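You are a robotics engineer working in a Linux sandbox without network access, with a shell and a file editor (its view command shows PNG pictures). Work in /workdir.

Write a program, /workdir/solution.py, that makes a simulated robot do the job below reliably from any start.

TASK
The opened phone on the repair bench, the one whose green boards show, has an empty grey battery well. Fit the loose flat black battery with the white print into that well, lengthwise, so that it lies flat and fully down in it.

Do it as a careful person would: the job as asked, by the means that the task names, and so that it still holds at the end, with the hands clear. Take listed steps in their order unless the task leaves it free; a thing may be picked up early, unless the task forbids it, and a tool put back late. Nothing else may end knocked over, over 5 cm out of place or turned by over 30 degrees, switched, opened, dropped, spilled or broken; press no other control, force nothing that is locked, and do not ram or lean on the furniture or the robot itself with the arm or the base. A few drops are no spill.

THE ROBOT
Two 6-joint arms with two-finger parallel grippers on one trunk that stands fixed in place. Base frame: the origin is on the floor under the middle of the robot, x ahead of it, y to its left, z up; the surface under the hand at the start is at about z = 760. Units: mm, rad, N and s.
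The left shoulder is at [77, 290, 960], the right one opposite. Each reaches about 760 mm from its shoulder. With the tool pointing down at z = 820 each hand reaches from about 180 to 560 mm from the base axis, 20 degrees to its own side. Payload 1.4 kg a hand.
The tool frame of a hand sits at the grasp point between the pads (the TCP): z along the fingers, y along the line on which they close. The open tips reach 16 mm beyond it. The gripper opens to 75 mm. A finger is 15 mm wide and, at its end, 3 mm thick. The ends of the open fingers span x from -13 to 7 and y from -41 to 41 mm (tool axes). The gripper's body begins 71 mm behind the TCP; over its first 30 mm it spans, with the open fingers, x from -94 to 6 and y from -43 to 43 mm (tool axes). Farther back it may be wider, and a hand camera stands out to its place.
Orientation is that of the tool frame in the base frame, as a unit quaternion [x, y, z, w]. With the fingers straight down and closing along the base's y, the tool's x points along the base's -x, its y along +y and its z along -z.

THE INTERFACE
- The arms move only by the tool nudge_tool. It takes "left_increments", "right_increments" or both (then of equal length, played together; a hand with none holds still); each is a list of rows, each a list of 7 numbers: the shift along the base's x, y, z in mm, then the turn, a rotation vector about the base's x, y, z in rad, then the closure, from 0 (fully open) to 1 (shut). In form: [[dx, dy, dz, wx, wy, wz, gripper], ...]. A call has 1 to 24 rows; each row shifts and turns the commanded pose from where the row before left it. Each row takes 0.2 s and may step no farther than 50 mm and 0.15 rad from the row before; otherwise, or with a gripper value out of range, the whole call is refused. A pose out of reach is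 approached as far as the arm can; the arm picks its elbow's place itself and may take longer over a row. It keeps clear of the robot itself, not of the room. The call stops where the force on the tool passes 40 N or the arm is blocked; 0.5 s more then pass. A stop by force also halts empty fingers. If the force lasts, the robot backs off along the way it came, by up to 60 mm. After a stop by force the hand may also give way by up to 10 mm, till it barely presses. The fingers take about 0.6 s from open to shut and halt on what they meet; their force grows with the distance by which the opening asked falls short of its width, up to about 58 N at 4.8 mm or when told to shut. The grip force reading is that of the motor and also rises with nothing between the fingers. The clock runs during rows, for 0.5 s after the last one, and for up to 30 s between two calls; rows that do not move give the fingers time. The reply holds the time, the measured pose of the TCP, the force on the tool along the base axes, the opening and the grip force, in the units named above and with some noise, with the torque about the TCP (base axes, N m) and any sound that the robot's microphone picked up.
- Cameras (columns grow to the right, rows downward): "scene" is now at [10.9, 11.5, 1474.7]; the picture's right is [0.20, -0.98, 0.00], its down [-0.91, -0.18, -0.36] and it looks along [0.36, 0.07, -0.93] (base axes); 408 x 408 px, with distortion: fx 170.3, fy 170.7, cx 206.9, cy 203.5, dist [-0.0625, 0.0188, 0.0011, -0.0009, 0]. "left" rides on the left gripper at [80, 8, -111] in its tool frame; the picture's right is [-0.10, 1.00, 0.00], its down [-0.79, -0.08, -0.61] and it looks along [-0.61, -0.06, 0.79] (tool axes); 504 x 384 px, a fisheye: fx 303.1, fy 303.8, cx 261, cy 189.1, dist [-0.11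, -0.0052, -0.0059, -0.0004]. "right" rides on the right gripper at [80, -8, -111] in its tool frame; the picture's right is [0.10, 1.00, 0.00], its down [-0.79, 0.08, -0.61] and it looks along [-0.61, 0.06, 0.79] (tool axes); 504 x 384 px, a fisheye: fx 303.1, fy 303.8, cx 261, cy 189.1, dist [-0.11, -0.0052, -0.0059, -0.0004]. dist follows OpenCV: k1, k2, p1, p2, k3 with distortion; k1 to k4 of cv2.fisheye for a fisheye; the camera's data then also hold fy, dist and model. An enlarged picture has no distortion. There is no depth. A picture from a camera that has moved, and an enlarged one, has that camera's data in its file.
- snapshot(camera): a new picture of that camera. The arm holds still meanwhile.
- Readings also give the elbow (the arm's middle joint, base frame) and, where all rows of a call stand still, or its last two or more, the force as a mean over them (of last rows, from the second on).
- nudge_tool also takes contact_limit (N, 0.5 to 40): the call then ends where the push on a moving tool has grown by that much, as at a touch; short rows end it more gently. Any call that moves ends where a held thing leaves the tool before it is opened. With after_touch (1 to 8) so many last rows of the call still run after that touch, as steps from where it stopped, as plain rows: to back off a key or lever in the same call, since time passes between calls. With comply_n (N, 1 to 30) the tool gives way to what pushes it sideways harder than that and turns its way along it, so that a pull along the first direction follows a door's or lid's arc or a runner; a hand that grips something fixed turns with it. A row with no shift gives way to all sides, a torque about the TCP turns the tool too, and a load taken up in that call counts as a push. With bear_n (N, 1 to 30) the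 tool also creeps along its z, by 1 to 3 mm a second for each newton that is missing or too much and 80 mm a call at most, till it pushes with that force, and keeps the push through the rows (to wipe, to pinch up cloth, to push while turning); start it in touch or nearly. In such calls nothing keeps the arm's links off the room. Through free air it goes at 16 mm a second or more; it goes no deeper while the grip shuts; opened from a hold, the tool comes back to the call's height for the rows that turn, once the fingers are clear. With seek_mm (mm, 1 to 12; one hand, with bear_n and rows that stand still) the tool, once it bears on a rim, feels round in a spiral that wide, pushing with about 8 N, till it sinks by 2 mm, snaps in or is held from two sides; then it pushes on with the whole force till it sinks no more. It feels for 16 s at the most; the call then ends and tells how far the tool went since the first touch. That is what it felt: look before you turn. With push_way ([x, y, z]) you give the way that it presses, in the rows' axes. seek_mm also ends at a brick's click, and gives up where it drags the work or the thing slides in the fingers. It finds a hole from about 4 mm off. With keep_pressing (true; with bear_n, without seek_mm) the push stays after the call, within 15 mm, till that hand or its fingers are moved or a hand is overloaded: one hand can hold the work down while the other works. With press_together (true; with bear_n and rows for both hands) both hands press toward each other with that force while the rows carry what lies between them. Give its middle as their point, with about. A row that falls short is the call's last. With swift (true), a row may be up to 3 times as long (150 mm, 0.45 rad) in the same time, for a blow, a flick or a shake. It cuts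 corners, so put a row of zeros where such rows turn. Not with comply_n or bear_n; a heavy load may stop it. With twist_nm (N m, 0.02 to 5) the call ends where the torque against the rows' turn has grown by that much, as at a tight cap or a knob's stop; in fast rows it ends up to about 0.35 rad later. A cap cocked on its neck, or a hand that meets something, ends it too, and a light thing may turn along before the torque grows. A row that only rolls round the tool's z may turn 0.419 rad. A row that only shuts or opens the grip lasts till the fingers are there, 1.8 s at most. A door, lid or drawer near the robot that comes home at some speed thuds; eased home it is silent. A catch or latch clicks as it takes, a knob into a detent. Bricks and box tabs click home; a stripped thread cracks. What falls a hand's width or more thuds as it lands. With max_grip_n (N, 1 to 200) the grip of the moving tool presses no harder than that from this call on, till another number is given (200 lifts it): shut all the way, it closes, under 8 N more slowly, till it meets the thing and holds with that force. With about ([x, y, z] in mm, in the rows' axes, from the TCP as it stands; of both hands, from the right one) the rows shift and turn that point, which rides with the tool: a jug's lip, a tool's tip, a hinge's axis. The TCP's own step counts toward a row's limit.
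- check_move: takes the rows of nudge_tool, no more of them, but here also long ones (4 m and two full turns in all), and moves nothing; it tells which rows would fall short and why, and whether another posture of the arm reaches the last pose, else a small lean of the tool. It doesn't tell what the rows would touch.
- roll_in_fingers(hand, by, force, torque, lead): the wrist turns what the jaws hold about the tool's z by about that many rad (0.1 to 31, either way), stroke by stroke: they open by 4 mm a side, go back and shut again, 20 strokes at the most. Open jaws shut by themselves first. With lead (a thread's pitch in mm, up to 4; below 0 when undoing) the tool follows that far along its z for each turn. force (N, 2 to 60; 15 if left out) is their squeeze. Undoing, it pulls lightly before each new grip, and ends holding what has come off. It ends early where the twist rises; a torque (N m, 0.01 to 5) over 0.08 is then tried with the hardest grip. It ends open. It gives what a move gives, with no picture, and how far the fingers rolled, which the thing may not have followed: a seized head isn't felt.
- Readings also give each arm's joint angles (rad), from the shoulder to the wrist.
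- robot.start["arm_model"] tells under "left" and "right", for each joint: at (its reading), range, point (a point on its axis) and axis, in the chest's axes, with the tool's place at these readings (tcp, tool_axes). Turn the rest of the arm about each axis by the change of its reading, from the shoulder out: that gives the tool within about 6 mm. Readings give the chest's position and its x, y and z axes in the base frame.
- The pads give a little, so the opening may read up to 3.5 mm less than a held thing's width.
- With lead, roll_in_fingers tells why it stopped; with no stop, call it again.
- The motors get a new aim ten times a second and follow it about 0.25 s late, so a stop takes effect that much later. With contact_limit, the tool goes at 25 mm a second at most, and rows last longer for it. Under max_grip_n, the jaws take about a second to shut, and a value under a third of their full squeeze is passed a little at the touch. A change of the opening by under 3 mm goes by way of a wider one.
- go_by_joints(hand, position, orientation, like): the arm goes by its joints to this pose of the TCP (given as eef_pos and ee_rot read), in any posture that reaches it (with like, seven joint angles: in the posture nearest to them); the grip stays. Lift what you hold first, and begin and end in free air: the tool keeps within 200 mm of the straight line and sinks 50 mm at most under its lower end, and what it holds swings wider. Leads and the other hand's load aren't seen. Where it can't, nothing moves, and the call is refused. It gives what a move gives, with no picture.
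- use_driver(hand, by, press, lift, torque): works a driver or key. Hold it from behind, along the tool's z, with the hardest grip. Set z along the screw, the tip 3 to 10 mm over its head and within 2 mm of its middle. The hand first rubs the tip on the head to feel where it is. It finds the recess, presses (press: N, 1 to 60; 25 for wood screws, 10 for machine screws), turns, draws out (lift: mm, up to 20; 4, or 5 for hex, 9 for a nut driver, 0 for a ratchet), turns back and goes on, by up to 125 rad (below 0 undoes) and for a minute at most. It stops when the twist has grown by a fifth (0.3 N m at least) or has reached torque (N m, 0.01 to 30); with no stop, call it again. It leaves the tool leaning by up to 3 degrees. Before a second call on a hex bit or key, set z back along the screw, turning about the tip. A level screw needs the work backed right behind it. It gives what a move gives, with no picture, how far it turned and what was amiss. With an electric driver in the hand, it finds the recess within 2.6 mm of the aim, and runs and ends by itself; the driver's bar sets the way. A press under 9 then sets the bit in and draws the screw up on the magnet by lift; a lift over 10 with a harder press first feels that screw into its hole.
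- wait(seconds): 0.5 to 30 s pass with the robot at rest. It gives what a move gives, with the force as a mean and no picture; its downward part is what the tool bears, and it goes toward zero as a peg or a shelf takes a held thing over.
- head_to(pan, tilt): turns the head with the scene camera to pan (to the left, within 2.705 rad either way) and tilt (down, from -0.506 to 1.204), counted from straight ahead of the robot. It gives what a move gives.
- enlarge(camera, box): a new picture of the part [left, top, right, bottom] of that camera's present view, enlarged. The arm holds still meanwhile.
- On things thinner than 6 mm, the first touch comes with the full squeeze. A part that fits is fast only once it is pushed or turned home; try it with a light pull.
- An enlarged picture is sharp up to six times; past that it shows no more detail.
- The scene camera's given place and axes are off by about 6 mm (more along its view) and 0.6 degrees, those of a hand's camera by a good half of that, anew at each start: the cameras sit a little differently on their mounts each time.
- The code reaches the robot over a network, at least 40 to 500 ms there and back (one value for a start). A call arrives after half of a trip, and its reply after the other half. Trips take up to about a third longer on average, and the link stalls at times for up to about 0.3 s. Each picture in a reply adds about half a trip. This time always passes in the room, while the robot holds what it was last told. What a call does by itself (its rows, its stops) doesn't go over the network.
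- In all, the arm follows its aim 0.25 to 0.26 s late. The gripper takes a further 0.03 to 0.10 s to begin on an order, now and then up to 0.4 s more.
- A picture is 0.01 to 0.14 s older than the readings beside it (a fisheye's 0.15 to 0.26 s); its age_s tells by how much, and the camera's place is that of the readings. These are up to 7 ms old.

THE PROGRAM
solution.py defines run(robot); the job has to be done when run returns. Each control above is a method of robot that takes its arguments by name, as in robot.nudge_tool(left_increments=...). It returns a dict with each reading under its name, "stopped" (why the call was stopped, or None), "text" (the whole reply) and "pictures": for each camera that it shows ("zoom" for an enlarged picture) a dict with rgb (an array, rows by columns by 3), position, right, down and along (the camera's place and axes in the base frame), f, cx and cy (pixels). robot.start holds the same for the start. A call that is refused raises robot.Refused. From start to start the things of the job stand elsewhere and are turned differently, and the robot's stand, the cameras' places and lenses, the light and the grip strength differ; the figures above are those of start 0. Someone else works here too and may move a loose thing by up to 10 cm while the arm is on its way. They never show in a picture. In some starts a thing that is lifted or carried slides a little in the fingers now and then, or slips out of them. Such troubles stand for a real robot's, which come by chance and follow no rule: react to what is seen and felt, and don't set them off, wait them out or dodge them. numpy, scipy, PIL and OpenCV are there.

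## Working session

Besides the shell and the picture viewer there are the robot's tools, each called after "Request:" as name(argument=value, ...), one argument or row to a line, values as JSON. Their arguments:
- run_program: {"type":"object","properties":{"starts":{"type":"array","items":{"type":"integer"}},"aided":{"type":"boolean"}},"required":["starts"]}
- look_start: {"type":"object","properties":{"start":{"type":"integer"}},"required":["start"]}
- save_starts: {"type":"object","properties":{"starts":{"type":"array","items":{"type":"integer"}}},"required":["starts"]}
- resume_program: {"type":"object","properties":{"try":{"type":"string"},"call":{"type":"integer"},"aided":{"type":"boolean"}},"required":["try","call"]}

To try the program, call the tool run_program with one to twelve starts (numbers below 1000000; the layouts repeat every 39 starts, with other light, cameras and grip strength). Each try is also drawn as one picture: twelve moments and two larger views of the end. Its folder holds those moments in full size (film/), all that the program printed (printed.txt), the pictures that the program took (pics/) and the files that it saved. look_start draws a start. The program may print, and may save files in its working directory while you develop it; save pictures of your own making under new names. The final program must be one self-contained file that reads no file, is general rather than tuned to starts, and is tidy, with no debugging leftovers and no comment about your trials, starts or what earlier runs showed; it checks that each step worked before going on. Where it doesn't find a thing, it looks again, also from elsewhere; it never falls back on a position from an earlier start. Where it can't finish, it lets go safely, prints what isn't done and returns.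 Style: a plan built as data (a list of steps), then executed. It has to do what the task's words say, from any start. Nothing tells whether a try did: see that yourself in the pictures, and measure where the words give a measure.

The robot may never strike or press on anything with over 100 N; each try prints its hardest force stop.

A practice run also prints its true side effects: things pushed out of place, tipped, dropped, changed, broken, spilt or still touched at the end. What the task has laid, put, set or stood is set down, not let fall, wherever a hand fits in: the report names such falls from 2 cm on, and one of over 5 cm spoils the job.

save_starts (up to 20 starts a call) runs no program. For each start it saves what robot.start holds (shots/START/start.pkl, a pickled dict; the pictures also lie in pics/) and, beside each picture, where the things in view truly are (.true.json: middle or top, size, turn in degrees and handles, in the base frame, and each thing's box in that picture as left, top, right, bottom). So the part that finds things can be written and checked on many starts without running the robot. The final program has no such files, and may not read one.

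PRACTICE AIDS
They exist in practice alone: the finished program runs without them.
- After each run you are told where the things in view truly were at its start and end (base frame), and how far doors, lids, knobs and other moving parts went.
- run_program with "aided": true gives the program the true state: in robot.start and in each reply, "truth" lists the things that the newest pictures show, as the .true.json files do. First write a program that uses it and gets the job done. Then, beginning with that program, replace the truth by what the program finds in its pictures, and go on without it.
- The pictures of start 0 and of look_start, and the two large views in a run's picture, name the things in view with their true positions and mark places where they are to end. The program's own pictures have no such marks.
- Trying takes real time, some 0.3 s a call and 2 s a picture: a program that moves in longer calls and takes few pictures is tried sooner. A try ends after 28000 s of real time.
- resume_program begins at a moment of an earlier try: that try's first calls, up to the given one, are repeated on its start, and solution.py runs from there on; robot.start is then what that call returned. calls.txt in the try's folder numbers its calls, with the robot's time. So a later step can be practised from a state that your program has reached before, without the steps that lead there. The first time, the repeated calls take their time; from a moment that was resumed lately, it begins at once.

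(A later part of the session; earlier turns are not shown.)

View /tmp/m.png

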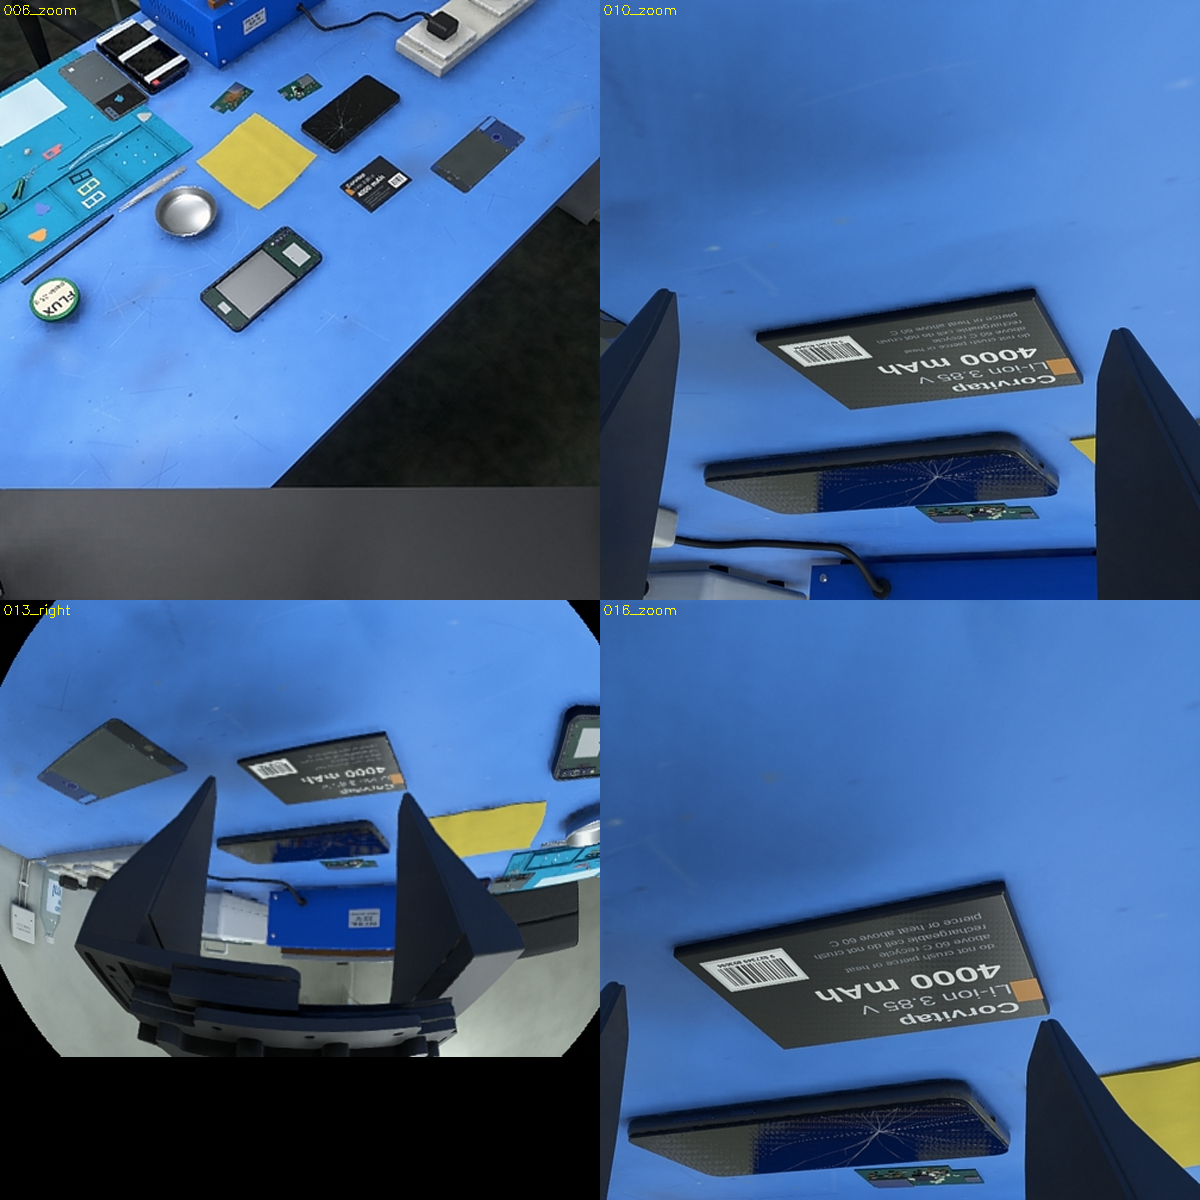

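```bash
cd /workdir; ls; wc -l src/*; cat src/a_geometry.py src/b_vision.py
```

```text
__pycache__
build.sh
ed.py
geo.py
ins.py
kin.py
mont.py
pics
pk.py
runs
shots
solution.py
src
start0
t1.py
t10.py
t11.py
t12.py
t13.py
t14.py
t15.py
t16.py
t17.py
t18.py
t19.py
t2.py
t20.py
t21.py
t22.py
t3.py
t4.py
t5.py
t6.py
t7.py
t8.py
t9.py
v
xlib.py
  109 src/a_geometry.py
  364 src/b_vision.py
  230 src/c_hand.py
  538 src/d_job.py
   72 src/dbg.py
   17 src/drop.py
   21 src/elbow.py
   24 src/fake.py
    1 src/few.py
   63 src/x1.py
   81 src/x2.py
    9 src/x3.py
   11 src/x4.py
   10 src/x5.py
 1550 total
"""Fit the loose battery into the empty well of the opened phone.

The arms are soft and their readings are off, so every fine move is worked out from a
hand camera's picture, as the pose of one thing against another. The battery is gripped
across its width and tipped so that its far end goes into the well first. It is slid up
to the well's end wall, which squares it, and is then let down flat.

Poses are 4 x 4 matrices in the base frame, in mm. A hand's pose is that of the point
midway between its fingertips: x away from its camera, y across the jaws, z up the fingers.
"""
import copy
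from collections import Counter

import cv2
import numpy as np
from numpy.linalg import inv, norm
from scipy.ndimage import gaussian_filter1d, map_coordinates
from scipy.optimize import least_squares
from scipy.spatial.transform import Rotation

BENCH_Z = 760.0

# The battery, from the middle of its printed face; x runs along it.
LENGTH, WIDTH, THICK = 85.0, 63.0, 3.3

# The phone, from the bench under the middle of its well; x runs toward the small board.
WELL_LENGTH = 87.4
FLOOR_Z, BOARD_Z, CAN_Z, BRIM_Z = 1.9, 5.3, 5.55, 6.1
PHONE_OUTLINE = (-91.5, 66.6, -37.75, 37.75)
SHIELD_CANS = [(48.05, 58.25, -8.15, 8.1), (-78.6, -56.25, -8.2, 24.1)]

# The gripper.
FULL_OPENING = 75.0
TCP_TO_TIPS = np.array([[-1.0, 0, 0, 3], [0, 1, 0, 0], [0, 0, -1, 16], [0, 0, 0, 1]])
TIP_CORNER_X, TIP_THICK = -3.2, 4.4


class Trouble(Exception):
    """A step did not do what it should."""


# ---------------------------------------------------------------- geometry

def frame(x=0.0, y=0.0, z=0.0, yaw=0.0, pitch=0.0, roll=0.0):
    """A pose; angles in degrees. A positive pitch takes the x axis down."""
    pose = np.eye(4)
    pose[:3, :3] = Rotation.from_euler("ZYX", [yaw, pitch, roll], degrees=True).as_matrix()
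    pose[:3, 3] = x, y, z
    return pose


def numbers(pose):
    """The arguments of frame() that give this pose."""
    return np.r_[pose[:3, 3], Rotation.from_matrix(pose[:3, :3]).as_euler("ZYX", degrees=True)]


def apply(pose, points):
    return np.asarray(points, float) @ pose[:3, :3].T + pose[:3, 3]


def step_between(start, end):
    """The shift and the rotation vector, in base axes, from one pose to another."""
    turn = Rotation.from_matrix(end[:3, :3] @ start[:3, :3].T).as_rotvec()
    return np.r_[end[:3, 3] - start[:3, 3], turn]


def stepped(pose, step):
    moved = np.eye(4)
    moved[:3, :3] = cv2.Rodrigues(np.array(step[3:], float))[0] @ pose[:3, :3]
    moved[:3, 3] = pose[:3, 3] + step[:3]
    return moved


def raised(pose, height):
    return frame(z=height) @ pose


def wrapped(degrees):
    return (degrees + 180.0) % 360.0 - 180.0


def yaw_of(pose):
    return numbers(pose)[3]


def level(pose, z):
    return frame(*pose[:2, 3], z, yaw_of(pose))


def facing(pose, yaw):
    """The pose, or the same turned end for end, whichever points nearer to a yaw."""
    return pose @ frame(yaw=180) if abs(wrapped(yaw_of(pose) - yaw)) > 90 else pose


def apart(first, second):
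    return norm(first[:2, 3] - second[:2, 3])


def lean_of(pose):
    return np.degrees(np.arccos(np.clip(pose[2, 2], -1, 1)))


def corners(x0, x1, y0, y1, z=0.0):
    return np.array([(x0, y0, z), (x1, y0, z), (x1, y1, z), (x0, y1, z)], float)


def around(pose, half_x, half_y):
    return apply(pose, corners(-half_x, half_x, -half_y, half_y))


# ---------------------------------------------------------------- pictures

class View:
    """A picture with its camera's pose and lens."""

    def __init__(self, picture):
        self.rgb = np.asarray(picture["rgb"], np.float32)
        self.camera = np.eye(4)
        self.camera[:3, :3] = Rotation.from_matrix(
            np.array([picture[k] for k in ("right", "down", "along")]).T).as_matrix()
        self.camera[:3, 3] = picture["position"]
        self.focal = picture["f"]
        self.centre = np.array([picture["cx"], picture["cy"]])
        self.model, self.distortion = picture.get("model"), picture.get("dist")

    def project(self, points):
        local = (points - self.camera[:3, 3]) @ self.camera[:3, :3]
        if self.distortion is None:
            return local[..., :2] / np.maximum(local[..., 2:], 1.0) * self.focal + self.centre
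        aside = norm(local[..., :2], axis=-1, keepdims=True) + 1e-9
        angle = np.minimum(np.arctan2(aside, local[..., 2:]), 1.15)
        radius, terms = (angle, self.distortion) if self.model == "fisheye" else (np.tan(angle), self.distortion[:2])
        radius = radius * np.polyval([*terms[::-1], 1], radius ** 2) + (angle >= 1.15)
        return local[..., :2] / aside * radius * self.focal + self.centre

    def box_round(self, points):
        """The part of the picture that holds the points: left, top, right and bottom."""
        pixels, size = self.project(points), np.array(self.rgb.shape[1::-1])
        low = np.clip(pixels.min(0), 0, size - 40)
        return [int(v) for v in (*low, *np.clip(pixels.max(0), low + 40, size))]

    def pixels_per_mm(self, pose):
        return self.focal / norm(pose[:3, 3] - self.camera[:3, 3])

    def eye_in(self, pose):
        return apply(inv(pose), self.camera[:3, 3])

    def without(self, solids):
        """The same view, blank where the given convex solids (sets of points) show."""
        view = copy.copy(self)
        view.rgb = self.rgb.copy()
        for solid in solids:
            cv2.fillConvexPoly(view.rgb, cv2.convexHull(self.project(solid).astype(np.int32)), (np.nan,) * 3)
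        return view

    def plan(self, pose, half_x, half_y, grain):
        """The xy plane of a pose as seen from straight above: x in columns, y in rows."""
        columns, rows = (grain * np.arange(-round(h / grain), round(h / grain) + 1) for h in (half_x, half_y))
        x, y = np.meshgrid(columns, rows)
        pixels = self.project(apply(pose, np.stack([x, y, 0 * x], -1))).astype(np.float32)
        blur = 0.4 * grain * self.pixels_per_mm(pose)
        rgb = np.nan_to_num(self.rgb)
        rgb = cv2.GaussianBlur(rgb, (0, 0), blur) if blur > 0.6 else rgb
        return cv2.remap(rgb, pixels[..., 0], pixels[..., 1], cv2.INTER_LINEAR)


def refined(pose, misfit, scatter):
    """The nearby pose with the least misfit (pixels); what the picture leaves open stays."""
    scale = np.array([1, 1, 1, 0.01, 0.01, 0.01])
    stay = scatter * np.array([0.01, 0.01, 0.05, 0.05, 0.05, 0.01])
    solved = least_squares(lambda v: np.r_[misfit(stepped(pose, v * scale)), v * stay], np.zeros(6),
                           loss="cauchy", f_scale=scatter, max_nfev=30)
    return stepped(pose, solved.x * scale)


# ---------------------------------------------------------------- coarse search

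def looks(plan):
    """How far each pixel is bare bench, green board or something light, each from 0 to 1."""
    red, green, blue = np.moveaxis(plan, -1, 0)
    unit = np.percentile(np.r_[(blue - red)[blue > red + 40], 40], 60)
    bench = np.clip(((blue - red) / unit - 0.22) / 0.25, 0, 1)
    return {
        "bench": bench,
        "green": np.clip((green - np.maximum(red, blue - 8)) / (0.07 * unit), 0, 1) * (red < 0.8 * green) * (1 - bench),
        "light": np.clip((np.minimum(red, blue) / unit - 0.3) / 0.5, 0, 1) * (1 - bench),
    }


def turned(image, yaw):
    middle = (image.shape[0] - 1) / 2
    return cv2.warpAffine(image, cv2.getRotationMatrix2D((middle, middle), -yaw, 1), image.shape[::-1])


def zone_scorer(plan, zones, grain):
    """Scores places for a thing given as zones: (look, weight, rectangle, hole in it or None)."""
    maps = looks(plan)
    half = int(max(np.hypot(*np.abs(np.reshape(z[2], (2, 2))).max(1)) for z in zones) / grain) + 2
    x, y = np.meshgrid(*[grain * np.arange(-half, half + 1)] * 2)

    def cover(x0, x1, y0, y1):
        return (np.clip(np.minimum(x - x0, x1 - x) / grain + 0.5, 0, 1)
                * np.clip(np.minimum(y - y0, y1 - y) / grain + 0.5, 0, 1))

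    kernels = {}
    for look, weight, rectangle, hole in zones:
        area = cover(*rectangle) - (cover(*hole) if hole else 0)
        kernels[look] = kernels.get(look, 0) + (weight * area / area.sum()).astype(np.float32)
    padded = {look: np.pad(maps[look].astype(np.float32), half) for look in kernels}
    return lambda yaw: sum(cv2.matchTemplate(padded[look], turned(kernel, yaw), cv2.TM_CCORR)
                           for look, kernel in kernels.items())


def best_place(scorer, plane, radius, grain, turn=180):
    """The best score, and its pose, within a radius and a turn (degrees) of a plane's pose."""
    def best_at(yaw):
        scores = scorer(yaw)
        x, y = np.meshgrid(*[grain * (np.arange(n) - (n - 1) / 2) for n in scores.shape[::-1]])
        peak = np.argmax(np.where(np.hypot(x, y) <= radius, scores, -np.inf))
        return float(scores.flat[peak]), x.flat[peak], y.flat[peak], yaw

    rough = max(best_at(yaw) for yaw in range(-turn, turn, 6))
    score, x, y, yaw = max(best_at(rough[3] + change) for change in np.arange(-3, 3.1, 1.5))
    return score, plane @ frame(x, y, yaw=yaw)


def grown(rectangle, margin):
    return tuple(np.add(rectangle, [-margin, margin, -margin, margin]))


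BATTERY_OUTLINE = (-LENGTH / 2, LENGTH / 2, -WIDTH / 2, WIDTH / 2)
BATTERY_ZONES = [
    ("bench", -1.0, BATTERY_OUTLINE, None),
    ("bench", 0.8, grown(BATTERY_OUTLINE, 7), grown(BATTERY_OUTLINE, 1)),
    ("light", -0.5, BATTERY_OUTLINE, None),
    ("green", -1.0, BATTERY_OUTLINE, None),
    ("light", 0.5, (14, 37, -26, -11), None),       # the white label
]
PHONE_ZONES = [
    ("bench", -1.0, PHONE_OUTLINE, None),
    ("bench", 0.6, grown(PHONE_OUTLINE, 8), grown(PHONE_OUTLINE, 1)),
    ("green", 0.3, (-86, -45, -22, 32), SHIELD_CANS[1]),
    ("green", 0.3, (45, 62, -31, 31), SHIELD_CANS[0]),
    ("green", -0.6, (-40, 40, -30, 30), None),
    ("light", 0.3, SHIELD_CANS[0], None),
    ("light", 0.3, SHIELD_CANS[1], None),
]


def search_zones(view, zones, plane, radius, turn=180):
    grain = 2.0
    plan = view.plan(plane, radius + 110, radius + 110, grain)
    return best_place(zone_scorer(plan, zones, grain), plane, radius, grain, turn)


class FreeBench:
    """How far each place is from anything but bare bench, with the battery left out."""

    GRAIN, HALF = 3.0, 420.0

    def __init__(self, view, plane, battery):
        self.plane = plane
        plan = cv2.GaussianBlur(view.plan(plane, self.HALF, self.HALF, self.GRAIN), (0, 0), 0.8)
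        usual = np.median(plan[looks(plan)["bench"] > 0.9], axis=0)
        brightness = plan.sum(-1, keepdims=True) / usual.sum()
        bare = (norm(plan - brightness * usual, axis=-1) < 0.12 * norm(usual)) & (brightness[..., 0] > 0.55)
        bare = bare.astype(np.uint8)
        footprint = self.cells(around(battery, LENGTH / 2 + 9, WIDTH / 2 + 9))
        cv2.fillConvexPoly(bare, np.round(footprint).astype(np.int32), 1)
        self.distances = self.GRAIN * cv2.distanceTransform(bare, cv2.DIST_L2, 5)

    def cells(self, points):
        return (apply(inv(self.plane), points)[..., :2] + self.HALF) / self.GRAIN

    def at(self, points):
        return map_coordinates(self.distances, self.cells(np.atleast_2d(points))[:, ::-1].T, order=1)


# ---------------------------------------------------------------- fine poses from edges

BLUE, GREEN, LIGHT = np.array([[-1, 0, 1], [-3, 3, 0], [0.6, 0.3, 0.1]], np.float32)


def sides(rectangle, inset, spacing):
    """For each side of a rectangle: points along it (at z = 0) and its outward direction."""
    points = corners(*rectangle)
    for start, end in zip(points, np.roll(points, -1, 0)):
        length = norm(end - start)
        along = (end - start) / length
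        stations = np.linspace(inset, length - inset, max(4, int(length / spacing)))
        yield start + stations[:, None] * along, np.array([along[1], -along[0], 0])


def outline_edges(rectangle, low, high, inset, eye):
    """A block's outline against the bench: a side that faces the eye ends at its foot."""
    for points, outward in sides(rectangle, inset, 4.0):
        faces_eye = (eye - points[0]) @ outward > 0
        yield points + [0, 0, low if faces_eye else high], outward, BLUE


def battery_edges(eye, fine):
    return list(outline_edges(BATTERY_OUTLINE, 0.4 - THICK, -0.4, 4, eye))


def battery_far_edges(eye, fine):
    """Without the near end, whose foot is hard to tell from its shadow."""
    edges = battery_edges(eye, fine)
    del edges[1 if eye[0] > 0 else 3]
    return edges


def phone_edges(eye, fine):
    """The long sides, the far end and the boards' brinks; then the shield cans or, to begin with, the near end."""
    outline = list(outline_edges(PHONE_OUTLINE, 0.3, BRIM_Z, 13, eye))
    near = 1 if eye[0] > 0 else -1
    brinks = [(np.array([(end * WELL_LENGTH / 2, y, BOARD_Z) for y in np.linspace(-20, 28, 14)]),
               np.array([end, 0, 0]), GREEN) for end in (near, -near)]
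    edges = [outline[0], outline[2], outline[2 + near], brinks[0]]
    if not fine:
        return [*edges, outline[2 - near]]
    cans = [(points + [0, 0, CAN_Z], -outward, LIGHT)
            for can in SHIELD_CANS for points, outward in sides(can, 1.5, 1.3)]
    return [*edges, brinks[1], *cans]


def edge_points(view, pose, edges, span):
    """Rows of model point, nearest clear edge pixel, normal and edge number; and how many points show."""
    found, showing = [], 0
    for number, (points, bright_way, colour) in enumerate(edges):
        pixels = view.project(apply(pose, points))
        along = (pixels[-1] - pixels[0]) / (norm(pixels[-1] - pixels[0]) + 1e-9)
        normal = np.array([-along[1], along[0]])
        normal *= np.sign((view.project(apply(pose, points[0] + bright_way)) - pixels[0]) @ normal)
        offsets = np.arange(-span, span + 0.1, 0.25)
        probes = (pixels[:, None] + offsets[:, None] * normal).astype(np.float32)
        profile = sum(cv2.remap(view.rgb, probes + np.float32(k * along), None, cv2.INTER_LINEAR,
                                borderValue=(np.nan,) * 3) for k in (-1, 0, 1)) @ colour / 3
        slope = 4 * gaussian_filter1d(profile, 3, axis=1, order=1, mode="nearest")
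        showing += np.isfinite(slope[:, len(offsets) // 2]).sum()
        for point, pixel, row in zip(points, pixels, slope):
            k = int(np.argmax(np.nan_to_num(row)))
            if 0 < k < len(row) - 1 and np.isfinite(row[k - 1:k + 2]).all() and row[k] > 5:
                between = 0.5 * (row[k - 1] - row[k + 1]) / (row[k - 1] - 2 * row[k] + row[k + 1] - 1e-9)
                found.append(np.r_[point, pixel + (offsets[k] + 0.25 * between) * normal, normal, number])
    return np.array(found).reshape(-1, 8), showing


def fit_edges(view, model, pose):
    """Draws a model's edges onto the picture's.

    Gives the pose, the share of each edge that fits, and the share of all that shows that fits.
    """
    for span_mm in (8, 5, 3.5, 2.5, 1.5, 0.8):
        edges = model(view.eye_in(pose), span_mm < 3)
        span = max(2.5, span_mm * view.pixels_per_mm(pose))
        found, showing = edge_points(view, pose, edges, span)
        if len(found) < 15:
            return pose, np.zeros(len(model(view.eye_in(pose), True))), 0.0

        def misfit(trial):
            return np.sum((view.project(apply(trial, found[:, :3])) - found[:, 3:5]) * found[:, 5:7], 1)

        pose = refined(pose, misfit, span / 6)
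    close = np.abs(misfit(pose)) < max(0.8, 0.35 * view.pixels_per_mm(pose))
    counts = np.bincount(found[close, 7].astype(int), minlength=len(edges))
    return pose, counts / [len(points) for points, _, _ in edges], close.sum() / max(showing, len(found))


def fit_phone(view, guess):
    """The phone's pose near a guess, or None."""
    fits = []
    for x, yaw in ((0, 0), (0, 5), (0, -5), (6, 0), (-6, 0), (6, 5), (6, -5), (-6, 5), (-6, -5)):
        pose, shares, share = fit_edges(view, phone_edges, guess @ frame(x, yaw=yaw))
        long_sides, can_sides = shares[:2].sum(), shares[-8:].sum()
        if share > 0.7 and long_sides > 0.25 and can_sides > 1.8 and lean_of(pose) < 15:
            if share > 0.88:
                return pose
            fits.append((share, pose))
    return max(fits, key=lambda fit: fit[0])[1] if fits else None


# ---------------------------------------------------------------- the battery's print

class Print:
    """The battery's printed face as seen on the bench. It shows the battery's pose on any background."""

    GRAIN, PATCH = 0.25, 22

    def __init__(self, view, pose):
        self.face = self.detail(view.plan(pose, LENGTH / 2 - 1.5, WIDTH / 2 - 1.5, self.GRAIN), 10)
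        self.small = self.detail(view.plan(pose, LENGTH / 2 - 2, WIDTH / 2 - 2, 1.0), 7)
        across, down = (cv2.Sobel(cv2.GaussianBlur(self.face, (0, 0), 1.5), -1, *d) for d in ((1, 0), (0, 1)))
        self.spots, p = [], self.PATCH
        for row in range(p, self.face.shape[0] - p, p):
            for column in range(p, self.face.shape[1] - p, p):
                slopes = np.stack([g[row - p:row + p + 1, column - p:column + p + 1].ravel() for g in (across, down)])
                self.spots.append((np.linalg.eigvalsh(slopes @ slopes.T)[0], row, column))
        strongest = max(self.spots)[0]
        self.spots = [(row, column) for strength, row, column in self.spots if strength > 0.03 * strongest]

    @staticmethod
    def detail(plan, width):
        grey = plan @ LIGHT
        return cv2.GaussianBlur(grey, (0, 0), 0.9) - cv2.GaussianBlur(grey, (0, 0), width)

    def search(self, view, plane, radius):
        plan = self.detail(view.plan(plane, radius + 52, radius + 52, 1.0), 7)
        rows, columns = ((105 - n) // 2 for n in self.small.shape)
        pattern = np.pad(self.small - self.small.mean(), ((rows,), (columns,)))
        inside = np.pad(np.ones_like(self.small), ((rows,), (columns,)))

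        def scorer(yaw):
            power = cv2.matchTemplate(plan ** 2, turned(inside, yaw), cv2.TM_CCORR)
            match = cv2.matchTemplate(plan, turned(pattern, yaw), cv2.TM_CCORR)
            return match / (norm(pattern) * np.sqrt(np.maximum(power, 25 * self.small.size)))

        return best_place(scorer, plane, radius, 1.0)

    def find(self, view, guess, radius=25):
        """The battery's pose within a radius of a guess, or None."""
        pose = self.track(view, guess)
        return self.track(view, self.search(view, guess, radius)[1]) if pose is None else pose

    def track(self, view, pose):
        """The battery's pose within a few mm of a guess, or None."""
        p, middle = self.PATCH, (np.array(self.face.shape[::-1]) - 1) / 2
        for reach in (24, 8, 4):
            plan = self.detail(view.plan(pose, *((middle + reach) * self.GRAIN), self.GRAIN), 10)
            points, seen = [], []
            for row, column in self.spots:
                scores = cv2.matchTemplate(plan[row - p:row + p + 1 + 2 * reach, column - p:column + p + 1 + 2 * reach],
                                           self.face[row - p:row + p + 1, column - p:column + p + 1],
                                           cv2.TM_CCOEFF_NORMED)
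                _, best, _, (x, y) = cv2.minMaxLoc(scores)
                if best > 0.55 and 0 < min(x, y) and max(x, y) < 2 * reach:
                    between = [0.5 * (a - c) / (a - 2 * b + c - 1e-9)
                               for a, b, c in (scores[y, x - 1:x + 2], scores[y - 1:y + 2, x])]
                    points.append(np.r_[([column, row] - middle) * self.GRAIN, 0])
                    seen.append(points[-1] + np.r_[(np.array([x, y]) + between - reach) * self.GRAIN, 0])
            if len(points) < 12:
                return None
            pixels = view.project(apply(pose, seen))

            def misfit(trial):
                return (view.project(apply(trial, points)) - pixels).ravel()

            pose = refined(pose, misfit, reach / 12)
        close = norm(misfit(pose).reshape(-1, 2), axis=1) < max(0.6, 0.25 * view.pixels_per_mm(pose))
        return pose if close.sum() >= max(12, 0.3 * len(self.spots)) else None


# ---------------------------------------------------------------- the fingertips

def fingertip_ray(view, tip):
    """The direction in which the camera sees a fingertip expected at a pose, or None."""
    grain, half = 0.1, 11.0
    toward = (view.camera[:3, 3] - tip[:3, 3]) / norm(view.camera[:3, 3] - tip[:3, 3])
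    down = np.cross(tip[:3, 1], toward)
    down /= norm(down)
    window = np.eye(4)
    window[:3] = np.c_[np.cross(toward, down), down, -toward, tip[:3, 3]]
    blue = view.plan(window, half, half, grain)[..., 2]
    dark, bright = np.percentile(blue, [4, 60])
    if bright < 1.7 * dark + 10:
        return None
    _, parts = cv2.connectedComponents((blue < (dark + bright) / 2).astype(np.uint8))
    rows, columns = np.nonzero(parts == np.argmax(np.bincount(parts[-1], parts[-1] > 0)))
    top = rows.min()
    if top < 10 or top > 190 or not 30 < np.ptp(columns[rows < top + 25]) < 62:
        return None
    point = apply(window, [columns[rows < top + 4].mean() * grain - half, top * grain - half, 0])
    return (point - view.camera[:3, 3]) / norm(point - view.camera[:3, 3])
```

```bash
cd /workdir; cat src/c_hand.py
```

```text
# ---------------------------------------------------------------- the arms

ELBOW_BEND = 0.5    # rad, at the least: a nearly straight arm sways far from where it is read


class Arm:
    """One arm's joints, as the robot describes them."""

    def __init__(self, start, side):
        model = start["arm_model"][side]
        chest = np.eye(4)
        chest[:3] = np.c_[np.transpose(start["chest axes"]), start["chest position"]]
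        limits = np.array(model["range"])
        self.used = limits[:, 1] > limits[:, 0]
        self.home = np.array(model["at"])[self.used]
        self.low, self.high = limits[self.used].T
        self.points = apply(chest, model["point"])[self.used]
        axes = np.array(model["axis"])[self.used] @ chest[:3, :3].T
        self.axes = axes / norm(axes, axis=1)[:, None]
        tool = np.eye(4)
        tool[:3] = np.c_[Rotation.from_matrix(np.transpose(model["tool_axes"])).as_matrix(), model["tcp"]]
        self.tips = chest @ tool @ TCP_TO_TIPS
        upper, fore = np.diff(self.points[1:4], axis=0)
        self.span = norm(upper) + norm(fore)
        self.straight = self.home[2] - np.arccos(upper @ fore / norm(upper) / norm(fore))
        self.low[2] = self.straight + ELBOW_BEND

    def forward(self, joints):
        """The fingertips' pose, and how it changes with each joint."""
        chain, points, axes = np.eye(4), [], []
        for point, axis, turn in zip(self.points, self.axes, joints - self.home):
            points.append(apply(chain, point))
            axes.append(chain[:3, :3] @ axis)
            link = stepped(np.eye(4), np.r_[0, 0, 0, axis * turn])
            link[:3, 3] = point - link[:3, :3] @ point
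            chain = chain @ link
        pose = chain @ self.tips
        return pose, np.c_[np.cross(axes, pose[:3, 3] - np.array(points)), axes].T

    def solve(self, goal, joints):
        """The joints that come nearest to a pose, and by how many mm they miss it."""
        weights = np.array([1, 1, 1, 150, 150, 150])
        for _ in range(40):
            pose, jacobian = self.forward(joints)
            miss = weights * step_between(pose, goal)
            if norm(miss) < 0.02:
                break
            slopes = weights[:, None] * jacobian
            free = np.ones(6)
            for _ in range(2):
                change = np.linalg.solve((slopes * free).T @ (slopes * free) + 20 * np.eye(6), free * (miss @ slopes))
                free = free * ~((joints <= self.low) & (change < 0) | (joints >= self.high) & (change > 0))
            joints = np.clip(joints + change / max(1.0, np.abs(change).max() / 0.4), self.low, self.high)
        return joints, norm(miss)

    def bearing(self, pose):
        """The direction, in degrees, in which a pose lies from the arm's foot."""
        x, y = pose[:2, 3] - self.points[0, :2]
        return np.degrees(np.arctan2(y, x))

    def twist(self, pose):
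        return wrapped(numbers(pose)[3] - self.bearing(pose))

    def room(self, pose):
        """About how many mm lie between a pose and the end of the arm's range."""
        if abs(self.twist(pose)) > 135:
            return -100.0
        seed = self.home.copy()
        seed[0] += np.radians(self.bearing(pose) - self.bearing(self.tips)) * self.axes[0, 2]
        seed[5] += np.radians(self.twist(pose) - self.twist(self.tips)) * self.axes[5, 2]
        joints, miss = self.solve(pose, np.clip(seed, self.low, self.high))
        if miss > 0.5:
            return -miss
        stretch = self.span * (np.cos(ELBOW_BEND / 2) - np.cos((joints[2] - self.straight) / 2))
        return min(stretch, 150 * np.minimum(joints - self.low, self.high - joints)[[0, 1, 3, 4, 5]].min())

    def way(self, start, goal, stride):
        """Poses on the straight way to a goal, turning the way that the wrist allows."""
        swing = wrapped(self.bearing(goal) - self.bearing(start)) + self.twist(goal) - self.twist(start)
        shift = goal[:3, 3] - start[:3, 3]
        lean = step_between(start, frame(yaw=-swing) @ goal)[3:]
        count = int(max(norm(shift) / stride, (abs(np.radians(swing)) + norm(lean)) / 0.11)) + 1
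        return [stepped(stepped(start, np.r_[0, 0, 0, share * lean]), share * np.r_[shift, 0, 0, np.radians(swing)])
                for share in np.arange(1, count + 1) / count]


class Hand:
    """Moves one hand and looks through its camera.

    Each joint rests behind its order, by its friction, on the side that it came from. The
    hand learns these lags as it goes and sends each order that far ahead.
    """

    def __init__(self, robot, side):
        self.robot, self.side = robot, side
        self.arm = Arm(robot.start, side)
        self.read(robot.start)
        self.order = self.pose
        self.closure = 0.0
        self.lag_up = 1e-3 * np.array([4.0, 10, 5, 5, 4, 6])
        self.lag_down = -self.lag_up
        self.lens = View(robot.start["pictures"][side])
        self.mount = inv(self.pose) @ self.lens.camera
        self.calibrated, self.tip_rays = False, {}

    def read(self, reply):
        tool = np.eye(4)
        tool[:3] = np.c_[Rotation.from_quat(reply[self.side + "_ee_rot"]).as_matrix(), reply[self.side + "_eef_pos"]]
        self.pose = tool @ TCP_TO_TIPS
        self.joints = self.arm.solve(self.pose, np.array(reply[self.side + "_joint angles"])[self.arm.used])[0]
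        self.opening = reply[self.side + "_width"]

    def send(self, orders, **options):
        """Runs through ordered poses; False if they were not all in reach."""
        rows = []
        for order in orders:
            step = step_between(self.order @ inv(TCP_TO_TIPS), order @ inv(TCP_TO_TIPS))
            parts = int(max(norm(step[:3]) / 48, norm(step[3:]) / 0.145)) + 1
            rows += [[*map(float, step / parts), float(self.closure)]] * parts
            self.order = order
        for first in range(0, len(rows), 24):
            self.order, wanted = self.pose, self.order
            reply = self.robot.nudge_tool(**{self.side + "_increments": rows[first:first + 24]}, **options)
            self.read(reply)
            if reply["stopped"] or "out of reach" in reply["text"]:
                self.order = self.pose
                if "out of reach" in reply["text"]:
                    return False
                raise Trouble(reply["stopped"].split(";")[0])
            self.order = wanted
        return True

    def move(self, *goals, stride=25.0, free=True):
        """Goes through the goals in straight lines. `free` says that it touches nothing."""
        start = joints = self.joints
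        lag = self.arm.solve(self.order, joints)[0] - joints
        pose, orders, last_change = self.pose, [], np.zeros(6)
        for goal in goals:
            before = joints
            for pose in self.arm.way(pose, goal, stride):
                onward = self.arm.solve(pose, joints)[0]
                lag = np.clip(lag + 3 * (onward - joints), self.lag_down, self.lag_up)
                joints = onward
                orders.append(self.arm.forward(np.clip(joints + lag, self.arm.low - 0.02, self.arm.high - 0.003))[0])
            last_change = joints - before
        done = self.send(orders + orders[-1:])
        if done and free:
            seen = np.clip(joints + lag - self.joints, -0.03, 0.03)
            steady = (np.abs(self.joints - start) > 0.008) & (stride <= 12)
            up = steady & (last_change > 0) & (lag == self.lag_up)
            down = steady & (last_change < 0) & (lag == self.lag_down)
            self.lag_up = np.where(up, np.maximum(0.5 * (self.lag_up + seen), 0), self.lag_up)
            self.lag_down = np.where(down, np.minimum(0.5 * (self.lag_down + seen), 0), self.lag_down)
        return done

    def travel(self, goal):
        """A long move through free air."""
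        if not self.move(goal):
            self.move(goal)

    def rise(self, height):
        top = self.pose[2, 3] + height
        self.move(raised(self.pose, height), stride=10, free=False)
        for _ in range(4):
            if self.pose[2, 3] > top - 6:
                return
            self.push(np.eye(4), [0, 0, top - self.pose[2, 3]])
        raise Trouble("the hand does not rise")

    def push(self, axes, shift, turn=0.0):
        """Shifts and turns the order itself, in a pose's axes: against a thing, this adds to the push."""
        step = np.r_[axes[:3, :3] @ shift, axes[:3, 2] * np.radians(turn)]
        count = int(norm(shift) / 3) + 2
        orders = [stepped(self.order, step * k / count) for k in range(1, count + 1)]
        self.send([self.arm.forward(self.arm.solve(order, self.joints)[0])[0] for order in orders])

    def set_jaws(self, opening, rows=2, **options):
        self.closure = float(np.clip(1 - opening / FULL_OPENING, 0, 1))
        self.send([self.order] * rows, **options)

    def settle(self):
        """A picture is older than its readings, so the arm has to be at rest for it."""
        for _ in range(6):
            before = self.pose
            self.read(self.robot.wait(seconds=0.5))
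            if norm(step_between(before, self.pose)[:3]) < 1.0:
                return

    def look(self, points=None):
        """An enlarged view of the points, or else the whole view."""
        self.settle()
        self.lens.camera = self.pose @ self.mount
        if points is None:
            view = View(self.robot.snapshot(camera=self.side)["pictures"][self.side])
        else:
            view = View(self.robot.enlarge(camera=self.side, box=self.lens.box_round(points))["pictures"]["zoom"])
        view.camera = self.lens.camera
        return view

    def fingers(self):
        """Each finger as a convex solid, a little too large."""
        taper = np.r_[corners(-5, 6, -1.5, 6, -1.5), corners(-7, 40, -1.5, 24, 55)] + [0, self.opening / 2, 0]
        return [apply(self.pose, taper * [1, side, 1]) for side in (-1, 1)]

    def calibrate(self):
        """Finds where the camera truly sits, once it has seen both open fingertips against the bench."""
        tips = {side: frame(TIP_CORNER_X, side * (self.opening + TIP_THICK) / 2) for side in (-1, 1)}
        view = self.look(around(self.pose, 14, FULL_OPENING / 2 + 14))
        for side, tip in tips.items():
            ray = fingertip_ray(view, self.pose @ tip)
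            if ray is not None:
                self.tip_rays[side] = ray @ self.pose[:3, :3]
        if len(self.tip_rays) == 2:
            across = {side: np.eye(3) - np.outer(ray, ray) for side, ray in self.tip_rays.items()}
            eye = np.linalg.solve(sum(across.values()), sum(across[side] @ tips[side][:3, 3] for side in tips))
            gap = max(norm(across[side] @ (tips[side][:3, 3] - eye)) for side in tips)
            if gap < 0.8 and norm(eye - self.mount[:3, 3]) < 11:
                self.mount[:3, 3], self.calibrated = eye, True

    def hover(self, pose):
        """Goes to a pose over the bench. The first time, it moves about there till it is calibrated."""
        outward = frame(yaw=self.arm.bearing(pose))
        for x, y in ((-45, 0), (-45, 45), (-45, -45), (0, 0), (-90, 0), (-90, 70), (-90, -70)):
            if not self.calibrated:
                self.travel(frame(*apply(outward, [x, y, 0])) @ pose)
                self.calibrate()
        if not self.calibrated:
            raise Trouble("the fingertips do not show against the bench")
        self.travel(pose)
```

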